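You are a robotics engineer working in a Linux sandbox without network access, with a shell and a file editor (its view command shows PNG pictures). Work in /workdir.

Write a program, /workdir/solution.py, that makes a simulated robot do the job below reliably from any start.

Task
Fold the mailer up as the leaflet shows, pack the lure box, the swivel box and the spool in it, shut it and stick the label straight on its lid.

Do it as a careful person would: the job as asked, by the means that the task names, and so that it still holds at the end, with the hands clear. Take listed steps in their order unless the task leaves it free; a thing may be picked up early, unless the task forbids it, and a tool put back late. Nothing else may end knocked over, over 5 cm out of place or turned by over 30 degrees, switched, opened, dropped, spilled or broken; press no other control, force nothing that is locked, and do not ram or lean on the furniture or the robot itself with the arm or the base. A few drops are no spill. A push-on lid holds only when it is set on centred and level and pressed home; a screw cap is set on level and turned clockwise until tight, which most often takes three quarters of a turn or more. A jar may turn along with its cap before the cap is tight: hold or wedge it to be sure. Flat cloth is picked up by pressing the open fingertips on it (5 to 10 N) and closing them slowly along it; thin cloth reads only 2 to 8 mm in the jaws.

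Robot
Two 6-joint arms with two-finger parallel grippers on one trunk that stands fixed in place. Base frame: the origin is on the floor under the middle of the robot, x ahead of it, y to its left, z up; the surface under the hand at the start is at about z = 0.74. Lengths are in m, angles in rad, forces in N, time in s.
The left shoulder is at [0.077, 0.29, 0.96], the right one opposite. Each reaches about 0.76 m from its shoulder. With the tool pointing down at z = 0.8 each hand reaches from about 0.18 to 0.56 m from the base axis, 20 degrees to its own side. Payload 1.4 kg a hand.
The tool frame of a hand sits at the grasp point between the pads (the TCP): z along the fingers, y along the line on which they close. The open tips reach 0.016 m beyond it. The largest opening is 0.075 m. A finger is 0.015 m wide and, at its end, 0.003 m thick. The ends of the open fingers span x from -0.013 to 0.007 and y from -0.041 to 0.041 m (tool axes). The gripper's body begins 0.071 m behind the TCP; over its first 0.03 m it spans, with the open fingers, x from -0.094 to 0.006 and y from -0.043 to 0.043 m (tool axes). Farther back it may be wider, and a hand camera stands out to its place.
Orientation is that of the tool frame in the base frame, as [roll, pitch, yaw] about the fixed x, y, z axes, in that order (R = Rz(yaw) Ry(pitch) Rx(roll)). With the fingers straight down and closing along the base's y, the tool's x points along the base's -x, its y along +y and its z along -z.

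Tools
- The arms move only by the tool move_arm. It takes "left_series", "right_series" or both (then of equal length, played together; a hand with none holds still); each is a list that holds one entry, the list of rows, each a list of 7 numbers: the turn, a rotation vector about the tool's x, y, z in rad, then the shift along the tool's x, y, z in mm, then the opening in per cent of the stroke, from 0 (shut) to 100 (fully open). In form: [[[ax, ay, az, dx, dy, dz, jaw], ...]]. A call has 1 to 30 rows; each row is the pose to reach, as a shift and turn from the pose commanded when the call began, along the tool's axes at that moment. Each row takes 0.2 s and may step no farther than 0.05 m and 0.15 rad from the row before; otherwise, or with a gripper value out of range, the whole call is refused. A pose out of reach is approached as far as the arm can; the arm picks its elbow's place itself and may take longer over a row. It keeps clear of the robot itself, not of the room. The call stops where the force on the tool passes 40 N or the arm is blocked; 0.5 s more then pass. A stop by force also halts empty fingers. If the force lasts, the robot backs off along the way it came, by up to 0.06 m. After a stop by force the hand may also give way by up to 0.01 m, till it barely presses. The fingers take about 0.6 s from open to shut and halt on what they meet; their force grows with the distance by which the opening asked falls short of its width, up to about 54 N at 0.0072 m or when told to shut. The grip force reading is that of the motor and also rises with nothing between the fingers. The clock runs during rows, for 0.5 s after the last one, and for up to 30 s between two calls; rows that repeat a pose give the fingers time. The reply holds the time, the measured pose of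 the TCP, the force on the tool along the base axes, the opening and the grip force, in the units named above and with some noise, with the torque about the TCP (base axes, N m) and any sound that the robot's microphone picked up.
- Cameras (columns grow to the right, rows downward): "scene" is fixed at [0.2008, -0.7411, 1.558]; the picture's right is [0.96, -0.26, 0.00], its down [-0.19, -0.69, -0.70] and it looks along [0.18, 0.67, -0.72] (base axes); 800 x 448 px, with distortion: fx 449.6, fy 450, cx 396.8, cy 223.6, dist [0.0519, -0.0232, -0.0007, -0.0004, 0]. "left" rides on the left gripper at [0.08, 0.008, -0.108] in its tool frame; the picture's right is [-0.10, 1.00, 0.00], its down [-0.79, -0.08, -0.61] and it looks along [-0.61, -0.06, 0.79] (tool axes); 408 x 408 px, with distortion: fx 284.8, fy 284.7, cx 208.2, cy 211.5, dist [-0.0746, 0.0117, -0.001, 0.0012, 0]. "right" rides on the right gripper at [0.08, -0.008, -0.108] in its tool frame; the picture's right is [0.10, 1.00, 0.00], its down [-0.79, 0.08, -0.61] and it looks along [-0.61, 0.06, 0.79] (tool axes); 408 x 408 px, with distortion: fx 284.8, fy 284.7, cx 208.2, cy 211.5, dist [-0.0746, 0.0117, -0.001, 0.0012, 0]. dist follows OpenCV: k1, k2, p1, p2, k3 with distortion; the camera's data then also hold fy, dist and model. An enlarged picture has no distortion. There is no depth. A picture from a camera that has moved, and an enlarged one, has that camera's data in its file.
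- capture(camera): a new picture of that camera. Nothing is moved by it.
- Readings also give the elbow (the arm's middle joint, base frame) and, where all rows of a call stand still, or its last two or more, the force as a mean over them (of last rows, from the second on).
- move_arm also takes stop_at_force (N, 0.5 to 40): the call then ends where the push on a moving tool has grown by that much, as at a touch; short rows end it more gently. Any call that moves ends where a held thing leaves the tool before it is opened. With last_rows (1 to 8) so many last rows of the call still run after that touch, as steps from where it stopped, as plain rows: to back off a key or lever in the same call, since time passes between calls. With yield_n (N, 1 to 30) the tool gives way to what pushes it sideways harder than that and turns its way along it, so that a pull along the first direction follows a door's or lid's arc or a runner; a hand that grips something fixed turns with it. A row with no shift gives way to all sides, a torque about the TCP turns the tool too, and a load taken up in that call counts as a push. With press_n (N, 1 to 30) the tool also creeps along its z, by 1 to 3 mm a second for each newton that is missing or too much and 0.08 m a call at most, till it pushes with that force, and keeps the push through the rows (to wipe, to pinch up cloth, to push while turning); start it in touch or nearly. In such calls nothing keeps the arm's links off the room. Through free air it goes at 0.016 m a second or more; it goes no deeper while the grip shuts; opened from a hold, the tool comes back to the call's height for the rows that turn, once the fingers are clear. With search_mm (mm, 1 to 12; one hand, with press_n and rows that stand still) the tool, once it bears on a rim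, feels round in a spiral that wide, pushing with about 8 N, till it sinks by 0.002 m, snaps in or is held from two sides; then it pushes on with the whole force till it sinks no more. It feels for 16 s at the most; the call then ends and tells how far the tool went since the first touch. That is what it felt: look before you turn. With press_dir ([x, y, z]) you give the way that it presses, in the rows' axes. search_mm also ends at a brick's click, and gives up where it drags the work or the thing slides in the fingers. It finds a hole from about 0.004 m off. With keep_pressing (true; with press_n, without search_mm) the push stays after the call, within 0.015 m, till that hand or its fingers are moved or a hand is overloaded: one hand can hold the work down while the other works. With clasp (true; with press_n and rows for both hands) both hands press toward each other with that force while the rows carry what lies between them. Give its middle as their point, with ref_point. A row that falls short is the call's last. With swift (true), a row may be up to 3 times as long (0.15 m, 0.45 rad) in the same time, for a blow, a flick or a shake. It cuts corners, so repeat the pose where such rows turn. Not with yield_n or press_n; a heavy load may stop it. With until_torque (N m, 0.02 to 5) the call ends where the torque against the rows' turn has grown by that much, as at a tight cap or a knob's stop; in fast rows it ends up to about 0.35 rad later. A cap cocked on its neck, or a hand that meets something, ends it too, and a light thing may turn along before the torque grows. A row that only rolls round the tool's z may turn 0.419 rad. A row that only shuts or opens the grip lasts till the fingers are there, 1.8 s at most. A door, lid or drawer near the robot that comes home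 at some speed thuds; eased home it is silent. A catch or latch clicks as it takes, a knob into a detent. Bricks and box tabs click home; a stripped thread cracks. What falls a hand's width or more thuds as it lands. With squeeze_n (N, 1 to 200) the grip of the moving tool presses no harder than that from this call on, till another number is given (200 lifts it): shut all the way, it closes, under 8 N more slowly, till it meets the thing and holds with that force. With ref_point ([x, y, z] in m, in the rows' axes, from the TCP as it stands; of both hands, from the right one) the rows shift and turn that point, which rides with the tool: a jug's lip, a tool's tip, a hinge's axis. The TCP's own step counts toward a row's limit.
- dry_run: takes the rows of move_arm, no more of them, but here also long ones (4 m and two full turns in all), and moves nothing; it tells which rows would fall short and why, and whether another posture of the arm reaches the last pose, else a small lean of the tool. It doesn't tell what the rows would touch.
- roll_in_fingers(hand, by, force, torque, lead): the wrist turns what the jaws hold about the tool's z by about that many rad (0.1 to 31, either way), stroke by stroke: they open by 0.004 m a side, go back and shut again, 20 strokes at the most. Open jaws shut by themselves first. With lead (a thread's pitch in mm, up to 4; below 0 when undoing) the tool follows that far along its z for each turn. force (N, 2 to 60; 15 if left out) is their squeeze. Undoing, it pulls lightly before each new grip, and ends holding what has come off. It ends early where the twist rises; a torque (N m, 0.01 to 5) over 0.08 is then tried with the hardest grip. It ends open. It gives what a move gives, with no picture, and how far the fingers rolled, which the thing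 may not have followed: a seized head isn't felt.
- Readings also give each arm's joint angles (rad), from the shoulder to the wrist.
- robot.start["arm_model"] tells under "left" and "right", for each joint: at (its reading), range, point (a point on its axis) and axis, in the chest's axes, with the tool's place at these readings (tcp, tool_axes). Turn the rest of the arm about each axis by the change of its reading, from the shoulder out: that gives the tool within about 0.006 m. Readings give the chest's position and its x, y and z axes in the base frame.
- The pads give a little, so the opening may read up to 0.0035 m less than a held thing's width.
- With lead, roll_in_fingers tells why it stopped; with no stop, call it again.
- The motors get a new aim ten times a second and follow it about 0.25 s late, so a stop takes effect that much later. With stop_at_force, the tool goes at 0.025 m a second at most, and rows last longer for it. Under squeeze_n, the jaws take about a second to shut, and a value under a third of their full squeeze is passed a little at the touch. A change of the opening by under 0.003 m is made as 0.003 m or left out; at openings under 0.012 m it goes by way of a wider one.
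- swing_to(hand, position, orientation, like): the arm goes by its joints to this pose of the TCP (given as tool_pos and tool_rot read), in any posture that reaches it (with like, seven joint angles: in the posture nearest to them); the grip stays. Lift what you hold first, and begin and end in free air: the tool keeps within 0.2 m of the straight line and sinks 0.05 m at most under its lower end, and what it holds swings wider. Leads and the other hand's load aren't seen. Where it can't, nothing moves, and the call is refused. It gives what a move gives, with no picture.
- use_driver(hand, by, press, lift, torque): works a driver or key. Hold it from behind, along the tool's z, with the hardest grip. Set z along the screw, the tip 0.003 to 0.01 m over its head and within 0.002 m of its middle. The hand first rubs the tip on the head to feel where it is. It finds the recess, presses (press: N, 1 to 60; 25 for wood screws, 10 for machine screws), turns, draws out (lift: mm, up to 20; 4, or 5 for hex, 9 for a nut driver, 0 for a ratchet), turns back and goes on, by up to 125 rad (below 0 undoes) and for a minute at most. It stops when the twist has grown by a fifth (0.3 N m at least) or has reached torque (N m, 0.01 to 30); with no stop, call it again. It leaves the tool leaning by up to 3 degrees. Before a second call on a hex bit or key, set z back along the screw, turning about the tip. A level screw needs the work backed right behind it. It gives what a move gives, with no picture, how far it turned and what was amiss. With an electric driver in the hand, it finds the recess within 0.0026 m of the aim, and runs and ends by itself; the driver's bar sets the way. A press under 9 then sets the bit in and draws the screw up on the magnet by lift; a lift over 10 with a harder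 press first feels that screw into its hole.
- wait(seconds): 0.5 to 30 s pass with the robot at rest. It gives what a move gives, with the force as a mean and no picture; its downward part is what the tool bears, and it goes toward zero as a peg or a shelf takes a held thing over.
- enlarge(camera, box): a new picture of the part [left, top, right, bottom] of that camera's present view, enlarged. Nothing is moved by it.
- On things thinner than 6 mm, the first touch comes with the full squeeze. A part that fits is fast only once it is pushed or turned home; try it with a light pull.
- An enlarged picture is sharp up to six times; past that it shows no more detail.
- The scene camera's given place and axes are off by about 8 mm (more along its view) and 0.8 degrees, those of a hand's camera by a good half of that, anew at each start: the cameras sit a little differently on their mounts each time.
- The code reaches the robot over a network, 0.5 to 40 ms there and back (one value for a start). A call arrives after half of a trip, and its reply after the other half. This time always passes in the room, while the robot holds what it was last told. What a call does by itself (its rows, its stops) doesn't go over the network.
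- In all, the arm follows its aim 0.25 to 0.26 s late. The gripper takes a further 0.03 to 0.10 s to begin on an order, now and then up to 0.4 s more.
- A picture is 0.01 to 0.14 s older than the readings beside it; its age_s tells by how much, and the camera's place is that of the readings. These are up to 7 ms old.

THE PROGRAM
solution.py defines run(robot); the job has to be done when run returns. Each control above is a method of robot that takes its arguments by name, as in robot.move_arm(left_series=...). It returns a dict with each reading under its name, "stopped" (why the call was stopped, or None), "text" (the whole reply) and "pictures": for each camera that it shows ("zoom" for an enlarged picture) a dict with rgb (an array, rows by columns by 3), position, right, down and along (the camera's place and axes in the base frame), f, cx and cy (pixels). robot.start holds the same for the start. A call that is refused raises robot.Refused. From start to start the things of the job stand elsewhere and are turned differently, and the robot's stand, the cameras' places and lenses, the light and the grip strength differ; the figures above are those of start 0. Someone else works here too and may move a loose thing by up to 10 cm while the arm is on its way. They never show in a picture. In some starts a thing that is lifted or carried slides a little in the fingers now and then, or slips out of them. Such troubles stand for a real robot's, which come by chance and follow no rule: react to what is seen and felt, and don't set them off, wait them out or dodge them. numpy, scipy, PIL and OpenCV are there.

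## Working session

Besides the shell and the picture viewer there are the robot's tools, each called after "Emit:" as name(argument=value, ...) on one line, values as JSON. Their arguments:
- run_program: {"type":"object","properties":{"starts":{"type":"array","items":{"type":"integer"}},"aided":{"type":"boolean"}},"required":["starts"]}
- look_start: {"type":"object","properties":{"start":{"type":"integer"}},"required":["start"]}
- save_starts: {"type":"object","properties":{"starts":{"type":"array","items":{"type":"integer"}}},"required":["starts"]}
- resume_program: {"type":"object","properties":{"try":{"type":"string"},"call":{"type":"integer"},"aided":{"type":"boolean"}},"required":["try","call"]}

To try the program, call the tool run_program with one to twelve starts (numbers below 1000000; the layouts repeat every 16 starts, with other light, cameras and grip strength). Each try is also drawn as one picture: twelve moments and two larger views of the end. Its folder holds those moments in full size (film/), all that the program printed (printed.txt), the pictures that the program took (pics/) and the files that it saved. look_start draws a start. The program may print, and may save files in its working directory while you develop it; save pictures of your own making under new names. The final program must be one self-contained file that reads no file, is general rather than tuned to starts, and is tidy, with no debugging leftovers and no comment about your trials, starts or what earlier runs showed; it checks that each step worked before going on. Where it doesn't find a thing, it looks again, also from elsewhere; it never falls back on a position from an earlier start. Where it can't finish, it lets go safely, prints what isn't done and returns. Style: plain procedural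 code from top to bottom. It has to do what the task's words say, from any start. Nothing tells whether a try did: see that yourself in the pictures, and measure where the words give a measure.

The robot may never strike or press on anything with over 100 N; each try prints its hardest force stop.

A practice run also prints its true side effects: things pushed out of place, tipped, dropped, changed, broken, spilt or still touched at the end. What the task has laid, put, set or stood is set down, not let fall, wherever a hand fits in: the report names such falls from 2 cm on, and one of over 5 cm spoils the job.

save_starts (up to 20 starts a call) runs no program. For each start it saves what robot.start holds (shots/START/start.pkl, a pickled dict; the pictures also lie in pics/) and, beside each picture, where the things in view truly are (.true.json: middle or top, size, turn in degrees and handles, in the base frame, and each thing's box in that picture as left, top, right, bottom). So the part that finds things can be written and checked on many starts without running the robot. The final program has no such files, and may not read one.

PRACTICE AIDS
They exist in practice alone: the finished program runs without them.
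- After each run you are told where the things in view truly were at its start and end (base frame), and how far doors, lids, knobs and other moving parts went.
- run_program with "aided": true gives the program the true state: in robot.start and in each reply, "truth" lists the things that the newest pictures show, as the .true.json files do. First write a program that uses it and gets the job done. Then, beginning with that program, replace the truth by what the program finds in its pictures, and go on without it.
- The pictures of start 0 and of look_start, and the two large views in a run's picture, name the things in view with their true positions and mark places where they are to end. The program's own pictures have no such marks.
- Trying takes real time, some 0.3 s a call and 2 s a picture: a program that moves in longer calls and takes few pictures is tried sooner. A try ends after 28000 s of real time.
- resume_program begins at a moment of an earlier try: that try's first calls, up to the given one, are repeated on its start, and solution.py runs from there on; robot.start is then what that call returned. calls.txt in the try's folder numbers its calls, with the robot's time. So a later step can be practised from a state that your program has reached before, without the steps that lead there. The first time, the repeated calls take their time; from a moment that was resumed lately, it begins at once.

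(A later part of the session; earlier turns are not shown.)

```bash
cd /workdir; cat src/65_pack.py src/70_shut.py src/75_label.py src/54_items.py
```

```text
# ---------------------------------------------------------------- packing

def packing_pose(name):
    """The two small items lie side by side on the floor, the lure box on top of them."""
    if name == 'lure box':
        return at('left', [0, 3, 26], 180, PACK_LEAN[name], 0, -7)
    return at('left', [31 if name == 'swivel box' else -28, 6, 11], 90, PACK_LEAN[name])


def is_packed(name):
    heading = np.degrees(yaw_of(S['box']))
    pic = view('left', put(S['box'], [0, -0.01, 0.02]), heading + np.array([15, 30, 45]), (10, 18, 26), 0.37, 0.55)
    inside = shade(pic, [put(S['box'], block((-80, 80), (-42, 42), (10, 35)))])
    area = np.sum((colour_of(pic, name) > 0.5) & (inside > 0))
    print('  packed', name, area)
    return area > 80


def carry_in(name):
    """Carry the item low, in front of the lid and its wings, over the side wall and down."""
    h, goal = 'left', packing_pose(name)
    over = raised(goal, 120 - 1000 * (goal[2, 3] - TABLE))
    gate = shifted(over, along(h, [0.26, -0.02, 0]))
    go(h, raised(S['aim'][h], 45))
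    travel(h, raised(gate, -65))
    go(h, gate, shifted(over, along(h, [0, -0.02, 0])), raised(goal, 80), rest=1)
    go(h, goal, step=0.008, rest=1)
    grip(h, (SIZES[name][1] + 9) / 0.75, squeeze_n=200)
    go(h, raised(goal, 75), shifted(over, along(h, [0, -0.02, 0])), step=0.015)
    go(h, gate)


def pack(name):
    S['place']['open mailer'] = S['box']
    for _ in range(5):
        margin, yaw, figures = choose_grasp(name)
        if margin < 0.005 or figures[1:] != (0, 0) or abs(figures[0] - PACK_LEAN[name]) > 12:
            set_aside(name, distances_from([put(S['box'], block((-200, 200), (-200, 100), (0,)))]))
        else:
            S['place'][name] = S['place'][name] @ flat(0, 0, yaw, 0)
            if pick(name, figures) is not None:
                try:
                    carry_in(name)
                except Failed:
                    grip('left', opening_for(name), squeeze_n=200)
                    go('left', raised(S['aim']['left'], 1000 * (TABLE + 0.14 - S['aim']['left'][2, 3])))
                if is_packed(name):
                    travel('left', aside('left'))
                    del S['place'][name], S['place']['open mailer']
                    return
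        S['place'][name] = seek('left', name, near=S['place'][name])
    raise Failed(f'the {name} could not be packed')


# ---------------------------------------------------------------- shutting the mailer

# Folding a wing: the front fingertip's place (x, y) and the opening, from row to row.
WING = [(0, 126, 60, 0), (3, 126, 48, 0), (6, 123, 32, 0), (9, 114, 17, 17), (12, 100, 6, 45), (15, 85, 2, 52),
        (18, 70, 4, 48), (21, 56, 12, 39), (24, 46, 22, 28), (27, 39, 31, 19), (29, 37, 34, 16)]


def on_wing(h, x, y, width):
    return at(h, [x, y + width / 2, 120], 180, 62)


def fold_wing(h):
    """Sweep the wing round and squeeze it flat against the lid, so that it springs back to a right angle."""
    T = on_wing(h, 126, 64, 0)
    travel(h, shifted(T, along(h, [0.05, 0, 0.01])), jaw=0)
    go(h, T)
    path = [ramp(t, *WING) for t in range(30)]
    forces = [swing(0, EX, np.degrees(np.arctan2(50 - y, x - 82)), 0, ramp(t, (2, 0), (5, 3), (19, 3), (26, 0)), -EY)
              for t, (x, y, _) in enumerate(path)]
    follow(h, [on_wing(h, *p) for p in path], forces, [p[2] / 0.75 for p in path], rest=2)
    see('wing', h); print(miss(h), S['reply'][h+'_grip_width'])
    path = [(36, 30, 22), (46, 10, 43), (62, -6, 60), (85, -16, 70), (110, -16, 70)]
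    follow(h, [on_wing(h, *ramp(t, *[(k, *p) for k, p in enumerate(path)])) for t in np.arange(0, 4.1, 0.5)],
           jaw=[ramp(t, *[(k, p[2] / 0.75) for k, p in enumerate(path)]) for t in np.arange(0, 4.1, 0.5)], rest=0)


def tuck_pinch(h, angle):
    return on('tuck', {'back': 90, 'lid': angle / 12, 'tuck': angle}, at(h, [45, 246, 1.5], 225, 90, -90))


def on_side_wall():
    return at('right', [89, -30, 78], 120, 55, -90)


def bend_tuck(h):
    """Pinch the tuck flap and bend it forward."""
    T = tuck_pinch(h, 0)
    travel(h, backed(T, 65), jaw=50)
    go(h, T, rest=1)
    go(h, T, jaw=0, rest=3)
    see('pinched', h); print(miss(h), S['reply'][h+'_grip_width'])
    top = max(t for t in range(60, 84, 2) if t == 60 or room(h, tuck_pinch(h, t)) > 0.06)
    follow(h, [tuck_pinch(h, t) for t in np.linspace(0, top, 17)], np.linspace([0, 0, 0], [0, 1.5, 0], 4))
    see('tuck', h); snap('tuck'); print(top, miss(h))
    follow(h, [tuck_pinch(h, t) for t in np.linspace(top, 42, 6)], [0, 0, 0])
    go(h, S['aim'][h], jaw=40, rest=3)
    go(h, backed(S['aim'][h], 70))


def astride(h, lid, tuck, lean):
    """The pose and the opening (mm) with the near fingertip on the tuck flap and the far one on or behind the lid."""
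    angles = {'back': 90, 'lid': lid, 'tuck': tuck}
    near = 1000 * put(panel('tuck', angles), [0.015, 0.2124 + ramp(lid, (20, 0.044), (55, 0.036)), -0.001])
    face, across = panel('lid', angles), swing(0, EY, lean, 1)
    width = max((1000 * face[:3, 3] - near) @ face[:3, 2] / (across @ face[:3, 2]), ramp(tuck, (75, 70), (112, 35)))
    return at(h, near + across * width / 2, 90, lean, 90, 25), width


def on_lid(h, lid, lean, width):
    """The pose with the far fingertip on the lid."""
    spot = 1000 * put(panel('lid', {'back': 90, 'lid': lid}), [0.015, 0.181, -0.001])
    return at(h, spot - swing(0, EY, lean, width / 2), 90, lean, 90, 25)


def tuck_in(h, lid, tuck):
    """Curl the tuck flap under the lid and lower both until the flap hooks behind the front wall."""
    knots = [(0, lid, tuck - 8, 10, 0, 0), (2, lid + 1, tuck, 10, 0, 0), (6, 8, 55, 10, 0.6, 3), (10, 7, 75, 10, 2.4, 6),
             (15, 7, 100, 10, 2.4, 5.5), (19, 10, 120, 12, 1.2, 4.5), (24, 36, 124, 18, 0, 4.5), (29, 58, 121, 24, 0, 4)]
    path = [ramp(t, *knots) for t in range(30)]
    poses, widths = zip(*[astride(h, *p[:3]) for p in path])
    travel(h, raised(poses[0], 40), jaw=widths[0] / 0.75)
    go(h, poses[0])
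    follow(h, poses, [[0, p[3], -p[4]] for p in path], np.array(widths) / 0.75, rest=0)
    see('in'); snap('in'); print(miss(h), S['reply'][h+'_grip_width'])
    steps = np.array([4, 9, 16, 24, 30])
    follow(h, [shifted(poses[-1], along(h, [0, -0.55 * d, 0.35 * d]) / 1000) for d in steps], [0, 0, 0],
           np.minimum(100, (widths[-1] + steps) / 0.75))
    see('hooked'); print(miss(h), S['reply'][h+'_grip_width'])
    go(h, raised(backed(S['aim'][h], 30), 30))


def press_lid(h):
    angles = np.arange(53, 94, 4)
    travel(h, raised(on_lid(h, 50, 24, 75), 40), jaw=100)
    go(h, on_lid(h, 50, 24, 75), step=0.012)
    follow(h, [on_lid(h, a, 24, 75) for a in angles], [-ramp(a, (53, 2), (62, 7), (92, 12)) * UP for a in angles], 100, rest=2)
    see('down'); snap('down'); print(miss(h))
    let_go(h, 50)


def shutting_poses():
    h = 'left'
    poses = [backed(tuck_pinch(h, 0), 65), tuck_pinch(h, 0), tuck_pinch(h, 75), raised(astride(h, 6, 25, 10)[0], 40),
             astride(h, 10, 120, 12)[0], on_lid(h, 92, 24, 75)]
    T = label_pinch(S['box'] @ LABEL_SPOT, 30, 40)
    return [(h, P, 80) for P in poses] + [('right', P, 20) for P in (T, raised(T, 80), backed(T, 40), on_side_wall())]


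def fold_wings():
    for h, holder, pinch in (('right', 'left', DEEP), ('left', 'right', SHALLOW)):
        wing = ('wing', -SIDE[h])
        look(holder, doubt=1.5)
        take_front_wall(holder, 90, 0, pinch)
        turn_front_wall(holder, 90)
        shift_mailer(holder, [(h, on_wing(h, *p), 50) for p in ((176, 64, 0), (100, 6, 45), (37, 34, 16), (62, -6, 60), (110, -16, 70))]
                     + [(h, fork(h, 90, 0, 96, -21, 55), 55)], (-96, -84))
        look(h, 'back')
        for _ in range(3):
            fold_wing(h)
            S['angles'][wing] = 88
            if look(h, 'back', wing)[1] > 42:
                break
        else:
            raise Failed('a wing does not stay folded')
        S['angles'][wing] = 87
        travel(h, aside(h))
        if holder == 'right':
            mark('W')
            shift_mailer(holder, shutting_poses(), (-80, -68, -56))
        release_front_wall(holder)


def prebend_tuck():
    """One hand holds the mailer down while the other gives the tuck flap its first bend."""
    look('right', 'lid', doubt=1.5)
    travel('right', raised(backed(on_side_wall(), 30), 25), jaw=0)
    hold('right', on_side_wall(), 12)
    see('held'); print(miss('right'))
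    for _ in range(3):
        look('left', 'lid', 'tuck')
        if S['angles']['tuck'] > 22:
            stand_aside('right')
            return
        bend_tuck('left')
        S['angles'].update(lid=6, tuck=33)
    raise Failed('the tuck flap does not stay bent')


def shut_lid():
    h = 'left'
    S['angles'].update(lid=2, tuck=0)
    prebend_tuck()
    mark('T')
    for _ in range(4):
        tuck_in(h, *look(h, 'lid', 'tuck'))
        S['angles'].update(lid=50, tuck=100)
        if look(h, 'lid', 'tuck', doubt=1.5)[0] > 44:
            press_lid(h)
            S['angles'].update(lid=88, tuck=90)
            if look(h, 'lid', doubt=1.5)[0] > 83:
                S['angles'].update({'lid': 90, ('wing', -1): 90, ('wing', 1): 90})
                return
    raise Failed('the lid is not shut')


# ---------------------------------------------------------------- the label

LABEL_SPOT = frame([0.012, 0, 0.0745])


def label_pinch(L, across, dip, z=7):
    """The right hand's pose with its fingers over and under the near edge of a label that lies at L."""
    R = turn(0, -np.radians(dip)) @ turn(2, np.radians(90 + across)) @ turn(1, -np.pi / 2) @ turn(2, -np.pi / 2)
    return L @ frame([0, -0.021, z / 1000], R @ np.diag([-1.0, 1, -1]))


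def take_label():
    """Pinch the label's free edge and twist it off its backing. Returns the angles of the pinch."""
    h = 'right'
    for _ in range(4):
        L = S['place']['feeder'] = seek(h, 'label', FEEDER_TOP, S['place']['feeder'])

        def merit(angles):
            T = label_pinch(L, *angles, 5)
            return (min(0.03, *(reach(h, P) for P in (T, backed(T, 40), raised(T, 60))))
                    - 0.0002 * (abs(angles[0] - 22) + 2 * angles[1]))

        ranked = sorted(product(range(2, 63, 10), (35, 45, 55)), key=merit, reverse=True)
        angles = next((a for a in ranked[:6] for T in [label_pinch(L, *a, 5)]
                       if reachable(h, [raised(backed(T, 40), 40), backed(T, 28), T, raised(T, 110)])), ranked[0])
        T = label_pinch(L, *angles, 5)
        travel(h, raised(backed(T, 40), 40), jaw=35)
        go(h, backed(T, 28), rest=1)
        go(h, T, step=0.01, rest=1)
        width = grip(h, 0)
        print('  label', angles, width, miss(h)); snap2('pinch', h)
        if width < 0.001:
            T = frame(hand(h)[:3, 3], T[:3, :3])
            for twists in ((-3, -6, -8, -10, -12), (-8, -14, -17, -20)):
                follow(h, [frame(T[:3, 3], L[:3, :3] @ turn(1, np.radians(a)) @ L[:3, :3].T @ T[:3, :3])
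                           for a in np.repeat(twists, 2)], [[0, 0, 1.5], [0, 0, 3]])
                go(h, raised(S['aim'][h], 12), step=0.004, push=np.zeros(3), rest=1)
                print('  twisted', miss(h)); snap2('twisted', h)
                if miss(h)[2] > -6:
                    go(h, raised(T, 110))
                    snap2('up', h)
                    return angles
        go(h, T, push=np.zeros(3), jaw=35, rest=3)
        go(h, backed(T, 30), raised(backed(T, 40), 60))
    raise Failed('the label did not come off the feeder')


def see_label():
    """Where the label lies on the lid, in the mailer's frame, or None."""
    look('left')
    T = find_best([S['picture']], 'label', TABLE + 0.076)
    if T is None:
        return None
    T = inv(S['box']) @ T
    print('  label at', T[:3, 3] * 1000, np.degrees(wrap(yaw_of(T), np.pi)))
    return flat(*T[:2, 3], wrap(yaw_of(T), np.pi), LABEL_SPOT[2, 3])


def dab(h, x, y):
    T = at(h, [x, y, 75], 150, 25)
    follow(h, line(S['aim'][h], raised(T, 10)) + [raised(T, 4), T, T, T, T, raised(T, 4), raised(T, 10)],
           [[0, 0, 0]] * (len(line(S['aim'][h], raised(T, 10))) + 2) + [[0, 0, -8]] * 3 + [[0, 0, 0]], rest=0)


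def stick_label():
    h = 'right'
    travel('left', aside('left'))
    angles = take_label()
    mark('L')
    T = label_pinch(S['box'] @ LABEL_SPOT, *angles)
    travel(h, raised(T, 105))
    for _ in range(3):
        go(h, raised(T, 14))
        go(h, T, step=0.004, rest=1)
        seen = see_label()
        if seen is None or abs(yaw_of(seen)) < 0.02 and np.abs(seen - LABEL_SPOT)[:2, 3].max() < 0.005:
            break
        go(h, raised(T, 14), step=0.006)
        T = S['box'] @ LABEL_SPOT @ inv(S['box'] @ seen) @ T
    mark('D')
    spot = at('left', [-1000 * LABEL_SPOT[0, 3] + 4, 12, 75], 175, 40)
    travel('left', raised(spot, 50), jaw=0)
    hold('left', spot, 8)
    T = shifted(T, 0.007 * T[:3, 1] * np.sign(T[2, 1]))
    follow(h, [T] * 4, jaw=19)
    go(h, shifted(T, along(h, -0.038 * EY)), step=0.004)
    go(h, raised(backed(S['aim'][h], 20), 60))
    travel(h, aside(h))
    let_go('left', 14)
    for y, x in product((22, 0, -22), (-25, 0, 25)):
        dab('left', x - 1000 * LABEL_SPOT[0, 3], y)
    go('left', raised(S['aim']['left'], 50))
    seen = see_label()
    need(seen is not None and abs(yaw_of(seen)) < 0.1, 'the label is not straight on the lid')


# ---------------------------------------------------------------- picking up and setting down

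PACK_LEAN = {'swivel box': 34, 'spool': 34, 'lure box': 22}


def opening_for(name):
    return min(SIZES[name][1] + 28, 75) / 0.75


def item_grasp(P, lean, tilt=0, skew=0):
    """The left hand's pose across an item that lies at P, leaning along the item's x."""
    return P @ pointing([0, 0, 0.007], skew, lean) @ frame(R=turn(0, np.radians(tilt)))


def grasp_margin(name, T):
    """How much room the left hand has to look at an item and to take it at this pose."""
    gap = clearance(hand_points(T, opening_for(name)), (name,)).min()
    return min(gap + 0.01, *(reach('left', X) for X in (T, raised(T, 45), backed(T, 70))))


def choose_grasp(name):
    """The easiest way to take an item: its margin, the item's turn about its middle, and item_grasp's figures."""
    turns = np.radians(np.arange(0, 360, 20) if name == 'spool' else [0, 180])
    slants = [(0, 0)] if name == 'spool' else product((0, -10, 10, -18, 18), (0, -12, 12, -24, 24))
    return max((min(grasp_margin(name, item_grasp(S['place'][name] @ flat(0, 0, yaw, 0), lean, tilt, skew)), 0.03)
                - 0.0006 * (abs(tilt) + abs(skew)) - 0.0004 * abs(lean - PACK_LEAN[name]), yaw, (lean, tilt, skew))
               for tilt, skew in slants for yaw in turns for lean in (0, 11, 22, 34, 42))


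def pick(name, figures):
    """Take an item that lies at its noted place. Returns the hand's pose in the item's frame, or None if it was missed."""
    h, P = 'left', S['place'][name]
    travel(h, raised(backed(item_grasp(P, *figures), 70), 20), jaw=100)
    go(h, S['aim'][h], rest=1)
    seen = find_best([picture(h)], name)
    if seen is None:
        return None
    turned = 0 if name == 'spool' else wrap(yaw_of(seen) - yaw_of(P), np.pi)
    S['place'][name] = flat(*seen[:2, 3], yaw_of(P) + turned)
    if np.linalg.norm(seen[:2, 3] - P[:2, 3]) > 0.025 or abs(turned) > 0.2:
        return None
    T = item_grasp(S['place'][name], *figures)
    go(h, raised(T, 32), jaw=opening_for(name), rest=1)
    go(h, raised(T, -9), step=0.008, rest=1)
    felt = miss(h)[2] - 5
    if felt < 6:
        T = raised(T, felt - 5)
        go(h, T, rest=1)
        width = grip(h, 0, squeeze_n=28)
        print('  pick', name, figures, 'felt', felt, 'width', width, miss(h))
        if abs(1000 * width - SIZES[name][1]) < 5:
            return inv(S['place'][name]) @ T
    grip(h, opening_for(name), squeeze_n=200)
    go(h, raised(T, 50))
    return None


def set_aside(name, busy):
    """Move an item to where it is out of the way and easy to take for packing."""
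    h = 'left'
    _, yaw, figures = choose_grasp(name)
    P = S['place'][name] = S['place'][name] @ flat(0, 0, yaw, 0)
    points, held = studded(solid(name)), inv(P) @ item_grasp(P, *figures[:2])
    spots = []
    for x, y in product(np.arange(S['front edge'] + 0.04, 0.72, 0.02), np.arange(0.06, S['left edge'] - 0.03, 0.02)):
        for turned in (0, -25, 25, -50, 50) if sample(busy, cells([[x, y, 0]]))[0] > 0.025 else ():
            Q = flat(x, y, np.radians(bearing(h, [x, y])[0] + turned))
            X = put(Q, points)
            margins = [sample(busy, cells(X)).min() - 0.012, clearance(X, (name,)).min() - 0.015, X[:, 0].min() - S['front edge']]
            if min(margins) > -0.01:
                margins += [grasp_margin(name, Q @ held), grasp_margin(name, item_grasp(Q, PACK_LEAN[name]))]
                spots.append((tightness(margins) + np.linalg.norm(Q[:2, 3] - P[:2, 3]) + 0.001 * abs(turned), Q))
    need(spots, f'there is no room for the {name}')
    Q = min(spots, key=lambda spot: spot[0])[1]
    if pick(name, figures) is None:
        return
    if move(h, raised(S['aim'][h], 45)) and play({h: arc(h, S['aim'][h], raised(Q @ held, 40))}):
        move(h, raised(Q @ held, -5), step=0.008, rest=1)
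    S['place'][name] = flat(*(S['aim'][h] @ inv(held))[:2, 3], yaw_of(Q))
    grip(h, opening_for(name), squeeze_n=200)
    go(h, raised(S['aim'][h], 50))


def distances_from(point_sets):
    return CELL * distances(filled(GRID.shape, [cells(X) for X in point_sets if len(X)]))


def clear_table(busy):
    """Set aside the items that lie in the way; busy holds the distances from the space that must stay free."""
    for _ in range(8):
        in_way = [name for name in ITEMS if sample(busy, cells(put(S['place'][name], studded(solid(name))))).min() < 0.014]
        if not in_way:
            break
        name = max(in_way, key=lambda name: choose_grasp(name)[0])
        set_aside(name, busy)
        S['place'][name] = seek('left', name, near=S['place'][name])
```

```bash
cd /workdir; cat dev/dbg.py dev/lg.py dev/e40.py; cat src/52_look.py src/40_model.py src/45_plan.py
```

```text
# ======================= development only
import signal, pickle, time, os, sys, json, traceback
np.set_printoptions(precision=1, suppress=True, linewidth=170)
LOG=[]
class Spy:
    def __init__(s, robot, n=0): s.r=robot; s.start=robot.start; s.Refused=robot.Refused; s.n=n; s.truth={}; s.eat(robot.start)
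    def eat(s,r):
        s.fresh=set()
        for t in r.get('truth',[]): s.truth[t['name']]=t; s.fresh.add(t['name'])
    def __getattr__(s,name):
        def f(**k):
            r=getattr(s.r,name)(**k); s.n+=1; s.eat(r)
            LOG.append(dict(n=s.n,name=name,args={a:b for a,b in k.items() if 'series' not in a},r={a:b for a,b in r.items() if a!='pictures'},order={h:S['order'][h].copy() for h in HANDS},aim={h:S['aim'][h].copy() for h in HANDS},pics=r.get('pictures')))
            odd=[x for x in r['text'].split('\n') if 'reach' in x or 'sound' in x or 'heard' in x]
            if r.get('stopped') or odd: print('  !',s.n,r.get('stopped'),odd)
            return r
        return f
SHORT={'front wall':'F','back wall':'B','lid':'Lid','tuck flap':'Tuck'}
for a,b in (('left','l'),('right','r')):
    SHORT.update({a+' front ear':b+'fe',a+' back ear':b+'be',a+' outer wall':b+'O',a+' wall top':b+'T',a+' inner wall':b+'I',a+' lid wing':b+'W'})
def true_box():
    m=S['robot'].truth['mailer']; return flat(*m['centre'][:2],np.radians(m['yaw']))
def say(tag):
    R=S['robot']; m=R.truth.get('mailer')
    s=' '.join(f"{v}{'' if 'mailer '+k in R.fresh else '~'}={R.truth['mailer '+k]['now']:.0f}" for k,v in SHORT.items() if 'mailer '+k in R.truth and abs(R.truth['mailer '+k]['now'])>0.7 and v not in S.get('mute',()))
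    print(f"[{R.n}] {tag}:",(f"M({m['centre'][0]*1000:.0f},{m['centre'][1]*1000:.0f},{m['centre'][2]*1000:.0f},y{m['yaw']:.0f},t{m['tilt']})" if m else ''),s)
def lag(h): 
    M=S.get('box',np.eye(4)); return (M[:3,:3].T@(hand(h)[:3,3]-S['aim'][h][:3,3])*1000).round(1)
def peek(cam='scene'): return S['robot'].capture(camera=cam)['pictures'][cam]
def snap(name,r=0.17,c=None):
    if 'sc2' not in S: p=peek(); S['sc2']=dict(p,T=frame(p['position'],np.c_[p['right'],p['down'],p['along']]))
    p=S['sc2']; c=S['box'][:3,3]+[0,0,0.04] if c is None else c; u=project(p,c); w=r*p['f']/np.linalg.norm(c-p['T'][:3,3])
    z=S['robot'].enlarge(camera='scene',box=[int(b) for b in [max(0,u[0]-w*1.5),max(0,u[1]-w*.85),min(799,u[0]+w*1.5),min(447,u[1]+w*.85)]])['pictures']['zoom']
    cv2.imwrite(f"s{S['robot'].n:03d}_{name}.png",z['rgb'][...,::-1]); return z
def mark(name):
    pickle.dump(dict(n=S['robot'].n,truth=S['robot'].truth,S={k:v for k,v in S.items() if k!='robot'}),open(f'state_{name}.pkl','wb')); print('==',name,S['robot'].n,round(S['reply']['time']))
def resume(robot,path):
    d=pickle.load(open(path,'rb')); S.update(d['S']); S['robot']=Spy(robot,d['n']); S['robot'].truth={**d['truth'],**S['robot'].truth}
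def guarded(body,seconds):
    def ring(*a): raise TimeoutError('watchdog')
    signal.signal(signal.SIGALRM,ring); signal.alarm(seconds)
    try: body()
    except Exception: traceback.print_exc(file=sys.stdout)
    finally:
        signal.alarm(0); pickle.dump(LOG,open('log.pkl','wb'))
def force(h): return (S['box'][:3,:3].T@S['reply'][h+'_contact_force']).round(1)
KEYS={'front':'front wall','back':'back wall','lid':'lid','tuck':'tuck flap'}
for s_,n_ in ((-1,'left'),(1,'right')):
    KEYS.update({('front ear',s_):n_+' front ear',('back ear',s_):n_+' back ear',('outer',s_):n_+' outer wall',('top',s_):n_+' wall top',('inner',s_):n_+' inner wall',('wing',s_):n_+' lid wing'})
def true_angles():
    t=S['robot'].truth; return {k:t['mailer '+v]['now'] for k,v in KEYS.items() if 'mailer '+v in t}
def pt(name,p,a): return put(panel(name,a),np.array(p)/1000)*1000
def dry(paths):
    ser={}
    for h,p in paths.items():
        st=TO_TIP@inv(forward(h,S['order'][h])); 
        ser[h+'_series']=[[[*map(float,rotvec(D)),*map(float,1000*D[:3,3]),float(S['jaw'][h])] for D in [st@T@inv(TO_TIP) for T in p]]]
    return S['robot'].r.dry_run(**ser)['text']
def two(p,heading,lean,side,roll,off=(0,0,0)):
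    """lean toward heading, then lean by side (deg) toward heading+90"""
    R=turn(2,np.radians(heading))@turn(1,-np.radians(lean))@turn(0,np.radians(side))@turn(2,np.radians(roll))@np.diag([-1.0,1,-1])
    return S['box']@frame(np.array(p)/1000,R)@frame(-np.array(off)/1000)
def both(stops,step=0.02,rest=1,**k):
    paths={h:[] for h in stops}; cur={h:S['aim'][h] for h in stops}
    for i in range(len(next(iter(stops.values())))):
        n=max(len(line(cur[h],stops[h][i],step)) for h in stops)
        for h in stops:
            A,B=cur[h],stops[h][i]; v,d=rotvec(inv(A)@B),B[:3,3]-A[:3,3]
            paths[h]+=[frame(A[:3,3]+d*j/n,A[:3,:3]@cv2.Rodrigues(v*j/n)[0]) for j in range(1,n+1)]; cur[h]=B
    return play({h:p+p[-1:]*rest for h,p in paths.items()},**k)
def tbox():
    m=S['robot'].truth['mailer']; return shifted(true_box()@frame([0,0.0475*(np.cos(np.radians(m['tilt']))-1),0]),[-0.0015,-0.0035,0])
def rebox(): peek(); S['box']=tbox()
def see(tag,cam='scene',box=False):
    peek(cam); say(tag); a=true_angles()
    if box: S['box']=tbox()
    return a
def rel(h,name):
    T=inv(tbox()@panel(name,true_angles()))@hand(h); print('   tip',h[0],'on',name,T[:3,3]*1000,'z',T[:3,2].round(2)*100,'w',S['reply'][h+'_grip_width'])
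def report_fit(pic,free,state,share):
    R=S['robot']
    if not hasattr(R,'n'): return
    M,ang=state; t=true_angles(); out=''
    if 'mailer' in R.truth and 'C' in S:
        d=inv(M)@S['C']@true_flat(); out=f"err({d[0,3]*1000:.0f},{d[1,3]*1000:.0f},{np.degrees(yaw_of(d)):.1f})"
    print(f"  [{R.n}] look {pic['camera'][0]} {share:.2f} M({M[0,3]*1000:.0f},{M[1,3]*1000:.0f},{np.degrees(yaw_of(M)):.0f})",out,' '.join(f"{SHORT[KEYS[k]]}={ang[k]:.0f}/{t.get(k,-99):.0f}" for k in free))
    im=cv2.resize(pic['rgb'],None,fx=1.5,fy=1.5)[...,::-1].copy()
    for X in mailer_solids(M,ang): cv2.polylines(im,[cv2.convexHull(np.int32(8*(1.5*project(pic,X)+.25)))],True,(255,0,0),1,cv2.LINE_AA,3)
    cv2.imwrite(f'look{R.n:03d}.jpg',im)
    pickle.dump((dict(pic),free,{k:S[k] for k in ('box','angles','tipped')},t),open(f'look{R.n:03d}.pkl','wb'))
def true_flat():
    m=S['robot'].truth['mailer']; return true_box()@frame([0,0.0475*(np.cos(np.radians(m['tilt']))-1)*bool(S.get('tipped')),0])
def snap2(name,h):
    p=picture(h); cv2.imwrite(f"s{S['robot'].n:03d}_{name}.jpg",p['rgb'][...,::-1])
def stages(robot,first=None,last=None,path=None):
    def cal():
        S['overview']=calibrate()
        if 'mailer' in S['robot'].truth: S['C']=S['box']@inv(true_box())
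    def ready(): make_ready(S.pop('overview'))
    def packing():
        for n in ITEMS: pack(n)
    def end():
        for h in HANDS: travel(h,parked(h))
        snap('end'); say('end'); print({k:(v['centre'],v.get('yaw'),v.get('tilt')) for k,v in S['robot'].truth.items() if k in ITEMS+('label','mailer')})
    steps=[('cal',cal),('ready',ready),('fold',fold_up),('pack',packing),('wings',fold_wings),('shut',shut_lid),('label',stick_label),('end',end)]
    names=[n for n,_ in steps]
    def body():
        resume(robot,path) if path else begin(Spy(robot))
        for n,f in steps[names.index(first or 'cal'):names.index(last or 'end')+1]:
            try: f()
            except Failed as e:
                print('FAILED',n,e,[f'{x.name}:{x.lineno}' for x in traceback.extract_tb(e.__traceback__)[1:]]); snap('fail'); snap2('fail','left'); snap2('fail','right'); say('fail'); return
            mark(n)
    out=sys.stdout; sys.stdout=open('out.txt','w',buffering=1); t0=time.time()
    try: guarded(body,3300)
    finally: sys.stdout=out
    L=open('out.txt').read().split('\n'); print(round(time.time()-t0),'s;',' | '.join([l for l in L if l.startswith('==')][-1:]+[l[:230] for l in L if 'FAILED' in l or 'Error' in l]))
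import pickle,sys
exec(open('/workdir/dev/chk.py').read())
def load(run,state):
    global L
    L={e['n']:e for e in pickle.load(open(f'/workdir/runs/{run}/log.pkl','rb'))}
    d=pickle.load(open(f'/workdir/runs/{state}','rb')); S.update(d['S'])
def show(h,ns):
    for n in ns:
        e=L[n]; M=S['box']
        if h+'_tool_pos' in e['r']:
            S['reply']=e['r']; print(n,e['name'],'at',(inv(M)@hand(h))[:3,3]*1000,'aim',(inv(M)@e['aim'][h])[:3,3]*1000,'w',e['r'][h+'_grip_width'],'F',M[:3,:3].T@e['r'][h+'_contact_force'],end=' ')
        else: print(n,e['name'],end=' ')
        T={t['name']:t for t in e['r'].get('truth',[])}
        print((put(inv(M),T['mailer']['centre'])*1000,T['mailer']['yaw']) if 'mailer' in T else '',' '.join(f"{v}={T['mailer '+k]['now']:.0f}" for k,v in SHORT.items() if 'mailer '+k in T and abs(T['mailer '+k]['now'])>1.5))
def run(robot): stages(robot)


# ---------------------------------------------------------------- looking

def view(h, target, headings, leans, distance, up=0.3):
    """A picture of the target, from the first of these directions (degrees) that the arm reaches with ease."""
    poses = [view_pose(h, target, heading, lean, 0, distance, up) for heading in headings for lean in leans]
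    T = max(poses, key=lambda T: min(reach(h, T), clearance(hand_points(T)).min(), 0.025))
    play({h: arc(h, S['aim'][h], T) + [T]}, {h: 100}, {h: np.zeros(3)})
    S['picture'] = picture(h)
    return S['picture']


def bearing(h, p):
    """The direction (degrees) and the distance in which a point lies from the arm's foot."""
    away = np.asarray(p)[:2] - [0.06, 0.3 * SIDE[h]]
    return np.degrees(np.arctan2(away[1], away[0])), np.linalg.norm(away)


def seek(h, name, z=TABLE, near=None):
    """Find a thing: first near a pose, then all over this hand's half of the table."""
    if near is not None:
        heading, distance = bearing(h, near[:3, 3])
        for swing_by, away in ((0, 0.27), (-25, 0.36)):
            pic = view(h, near[:3, 3], heading + SIDE[h] * (swing_by + np.array([0, -25, -50])),
                       ramp(distance, (0.45, 0), (0.65, 25)) + np.array([0, 12, -12, 24]), away)
            T = find_best([pic], name, z)
            if T is not None:
                return T
    T = find_best(survey(h), name, z)
    for x, y in product((0.16, 0.32), (0.5, 0.32, 0.14)):
        if T is None:
            p = [S['front edge'] + x, y * SIDE[h], z]
            T = find_best([view(h, p, bearing(h, p)[0] + np.array([0, 20, -20]), (5, 18, 30), 0.36)], name, z)
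    need(T is not None, f'the {name} was not found')
    return T


def mailer_solids(M, angles):
    """The panels in the room. While the mailer is tipped up, it lies on its back wall."""
    base = M @ inv(panel('back', angles)) if S['tipped'] else M
    return [put(base @ panel(name, angles), corners) for name, corners in SLABS.items()]


def fit_mailer(pic, free, doubt):
    """Set the mailer's place and the free crease angles from a picture. False if the picture doesn't match."""
    card = card_in(pic)
    evidence = (2 * card - 1) * (pic['hidden'] == 0)
    guess = np.r_[0, 0, 0, [S['angles'].get(name, 0) for name in free]]
    spread = np.r_[0.01 * doubt, 0.01 * doubt, 0.05 * doubt, [20] * len(free)]

    def state(v):
        return S['box'] @ flat(*v[:3], 0), {**S['angles'], **dict(zip(free, v[3:]))}

    def overlap(v):
        return evidence[shade(pic, mailer_solids(*state(v))) > 0].sum() - 15 * np.sum(((v - guess) / spread) ** 2)

    v, best = guess, overlap(guess)
    for scale in (2, 1, 1, 1, 0.5, 0.5, 0.5, 0.25, 0.25, 0.12, 0.12):
        for step in np.vstack([np.diag(spread), -np.diag(spread)]) * scale:
            score = overlap(v + step)
            if score > best:
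                v, best = v + step, score
    v, share = fit_shape(pic, card, lambda v: mailer_solids(*state(v)), v, spread, (7, 4, 3))
    report_fit(pic, free, state(v), share)
    if share > 0.6:
        S['box'], S['angles'] = state(v)
    return share > 0.6


def look(h, *free, doubt=1):
    """Look at the mailer from this hand's side, and measure its place and these crease angles."""
    corners = np.vstack(mailer_solids(S['box'], S['angles']))
    target = (corners.min(0) + corners.max(0)) / 2
    lean = ramp(target[2] - TABLE, (0.05, 15), (0.11, 35))
    for turned in ((160, 145, 130), (125, 110, 140), (185, 170, 155)):
        headings = (np.degrees(yaw_of(S['box'])) + 90 if S['angles'] else 0) - SIDE[h] * (np.array(turned) - 90)
        pic = view(h, target, headings, (lean, lean + 10, lean - 12), 0.42)
        if fit_mailer(pic, free, doubt):
            return [S['angles'][name] for name in free]
        moved = None if S['angles'] else find_blank([pic], np.radians(np.arange(0, 360, 5)))
        if moved is not None:
            S['box'], target = moved, put(moved, [0, 0.08, 0])
        doubt += 1.5
    raise Failed('the mailer does not look as it should')


# ---------------------------------------------------------------- the mailer as hinged panels
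# Sides are -1 (the mailer's left) and 1. A crease is (parent panel, distance from the origin, outward direction).

CREASES = {'front': ('floor', 0.0475, (0, -1, 0)), 'back': ('floor', 0.0475, (0, 1, 0)),
           'lid': ('back', 0.1205, (0, 1, 0)), 'tuck': ('lid', 0.2124, (0, 1, 0))}
for s in (-1, 1):
    CREASES.update({('front ear', s): ('front', 0.0898, (s, 0, 0)), ('back ear', s): ('back', 0.0898, (s, 0, 0)),
                    ('outer', s): ('floor', 0.0932, (s, 0, 0)), ('top', s): (('outer', s), 0.1664, (s, 0, 0)),
                    ('inner', s): (('top', s), 0.1731, (s, 0, 0)), ('wing', s): ('lid', 0.082, (s, 0, 0))})


def slab(*corners):
    return np.array([(x, y, z) for x, y in corners for z in (0, 1000 * CARD)]) / 1000


SLABS = {'floor': block((-93.2, 93.2), (-47.5, 47.5), (0, 3)), 'front': block((-90, 90), (-120.5, -47.5), (0, 3)),
         'back': block((-90, 90), (47.5, 120.5), (0, 3)), 'lid': block((-82.5, 82.5), (120.5, 212.4), (0, 3)),
         'tuck': slab(*[(s * x, y) for s in (-1, 1) for x, y in ((77.4, 212.4), (77.4, 262), (71, 274), (58, 280))])}
for s in (-1, 1):
    EAR = slab((89.8, 51), (133.2, 52), (133.2, 102.5), (108.6, 117.3), (89.8, 118.7)) * [s, 1, 1]
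    SLABS.update({('back ear', s): EAR, ('front ear', s): EAR * [1, -1, 1],
                  ('outer', s): block((93.2 * s, 166.4 * s), (-49, 49), (0, 3)),
                  ('top', s): block((166.4 * s, 173.1 * s), (-44.7, 44.7), (0, 3)),
                  ('inner', s): slab((173.1, -44.7), (244.2, -41.7), (244.2, 41.7), (173.1, 44.7)) * [s, 1, 1],
                  ('wing', s): slab((82, 122), (103, 127.8), (123.4, 139.9), (146, 163), (146, 183.5), (82, 206.3)) * [s, 1, 1]})


def panel(name, angles):
    """The move that takes a panel from the flat blank to its place at these crease angles (degrees)."""
    if name == 'floor':
        return np.eye(4)
    parent, distance, outward = CREASES[name]
    pivot = distance * np.array(outward) + [0, 0, CARD / 2]
    R = cv2.Rodrigues(np.cross(outward, UP) * np.radians(angles.get(name, 0)))[0]
    return panel(parent, angles) @ frame(pivot - R @ pivot, R)


# ---------------------------------------------------------------- room to move

def studded(corners):
    """The corners of a solid and points between them."""
    return np.unique(((corners[:, None] + corners) / 2).reshape(-1, 3).round(3), axis=0)


OPEN_FINGERS = np.array([[x, s * y, z] for s in (-1, 1) for x, y, z in [
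    (0, 41, 0), (6, 45, -29), (-22, 43, -15), (-39, 45, -29), (-66, 52, -53), (6, 52, -53)]]) / 1000
BODY = np.vstack([studded(corners) for corners in GRIPPER])


def hand_points(T, jaw=100):
    fingers = OPEN_FINGERS - np.sign(OPEN_FINGERS) * [0, 0.000375 * (100 - jaw), 0]
    return put(T, np.vstack([fingers, BODY]))


def clearance(X, but=()):
    """How far each point is from the wall, the leaflet, the robot's stand and the things on the table."""
    gap = np.minimum(sample(S['open'], cells(X)), X[:, 0] - 0.13)
    for name, T in S['place'].items():
        if name not in but:
            corners, inside = solid(name), put(inv(T), X)
            gap = np.minimum(gap, np.maximum(corners.min(0) - inside, inside - corners.max(0)).max(1))
    return gap


def tightness(margins):
    """A cost that grows fast as the smallest of these margins (m) shrinks."""
    return np.sum(np.exp(-np.clip(margins, -0.2, 1) / 0.008))


def reach(h, T):
    """The room in the joints as a margin."""
    return 0.15 * room(h, T)


def ease(poses):
    """The least margin at these poses, a list of (hand, pose, opening)."""
    return min(min(reach(h, T), clearance(hand_points(T, jaw)).min()) for h, T, jaw in poses)


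def card_points(angles):
    """Points on the mailer, in its frame."""
    return np.vstack([put(panel(name, angles), studded(slab)) for name, slab in SLABS.items()])


def best_place(poses, angles, yaws, but=(), cost=lambda M: 0):
    """The mailer's place at which the hands have most room for these poses, a list of (hand, pose, opening)."""
    poses = [(h, inv(S['box']) @ T, jaw) for h, T, jaw in poses]
    hands, card = np.array([hand_points(T, jaw) for _, T, jaw in poses]), card_points(angles)

    def price(x, y, yaw):
        M = flat(x, y, np.radians(yaw))
        over = S['front edge'] + 0.012 - put(M, SLABS['floor'])[:, 0].min()
        gaps = clearance(put(M, hands.reshape(-1, 3)), but).reshape(len(poses), -1).min(1)
        return (tightness([reach(h, M @ T) for h, T, _ in poses]) + tightness(gaps) + cost(M) + 1e5 * max(over, 0)
                + 3 * tightness(clearance(put(M, card), but).min() + 0.005))

    here = (*S['box'][:2, 3], np.degrees(yaw_of(S['box'])))
    tried = {v: price(*v) for v in [here, *product(np.arange(0.37, 0.53, 0.025), np.arange(-0.15, 0.16, 0.035), yaws)]}
    for step in (1, 0.5, 0.5):
        for v in sorted(tried, key=tried.get)[:int(4 * step)]:
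            tried.update({w: price(*w) for w in product(*[(c - step * d, c, c + step * d) for c, d in zip(v, (0.012, 0.016, 4))])})
    x, y, yaw = min(tried, key=tried.get)
    return flat(x, y, np.radians(yaw))
```

```bash
cd /workdir; for k in 0 2 3 6 12; do echo "--- $k"; tail -n 7 runs/072_start$k/out.txt | cut -c1-330; done
```

```text
--- 0
  touch [-0.3 -0.9] [array([-0.4, -3.1,  2.2]), array([8.1, 5.9, 3.1])]
  [89] look r 0.99 M(437,67,-99) err(1,-4,0.1) 
  slide 11 31 57
== slid 89 164
  ! 92 stopped in row 6 (right hand): the arm was blocked (hand on something outside); the commanded pose is now the measured one []
FAILED fold a move was cut short ['fold_up:1528', 'tip_up_front:1356', 'hold:915', 'go:893', 'need:889']
[99] fail: M(439,71,742,y-98,t0) lfe~=1
--- 2
  touch [-1.1  2.8] [array([ 0.6, -3. ,  1. ]), array([7.6, 3.5, 2.5])]
  [78] look r 0.99 M(456,92,-95) err(3,-3,0.2) 
  slide 17 37 -34
== slid 78 139
  ! 81 stopped in row 6 (right hand): the arm was blocked (hand on something outside); the commanded pose is now the measured one []
FAILED fold a move was cut short ['fold_up:1528', 'tip_up_front:1356', 'hold:915', 'go:893', 'need:889']
[88] fail: M(455,90,742,y-95,t0) lfe~=1 rbe=1
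--- 3
  touch [2.9 2.1] [array([-6.6, -7.2,  0.9]), array([-0.4,  3.5,  1.6])]
  [115] look r 0.88 M(420,63,-103) err(0,-1,-0.2) 
  slide 19 25 -16
== slid 115 207
  ! 117 stopped in row 3 (right hand): the force on the tool passed its limit at 40 N (the readings are from after the stop); the commanded pose is now the measured one []
FAILED fold a move was cut short ['fold_up:1528', 'tip_up_front:1356', 'hold:914', 'go:893', 'need:889']
[124] fail: M(414,66,742,y-102,t0) lfe~=1 rbe=1
--- 6
  touch [-1.7 -1.5] [array([ 0.6, -0.3, -0.4]), array([9.3, 9.4, 2.7])]
  [91] look r 0.99 M(471,56,-96) err(2,-2,-0.1) 
  slide 23 55 79
== slid 91 158
  ! 94 stopped in row 6 (right hand): the arm was blocked (hand on something outside); the commanded pose is now the measured one []
FAILED fold a move was cut short ['fold_up:1528', 'tip_up_front:1356', 'hold:915', 'go:893', 'need:889']
[101] fail: M(469,67,742,y-94,t0) lfe~=1
--- 12
  touch [-0.8 -0.2] [array([-0.6, -2.5, -0.5]), array([14.3,  4.7,  2.6])]
  [100] look r 0.91 M(458,74,-98) err(2,-2,-1.0) 
  slide 26 49 70
== slid 100 177
  ! 103 stopped in row 6 (right hand): the arm was blocked (hand on something outside); the commanded pose is now the measured one []
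FAILED fold a move was cut short ['fold_up:1528', 'tip_up_front:1356', 'hold:915', 'go:893', 'need:889']
[110] fail: M(455,80,742,y-97,t0) lfe~=1
```

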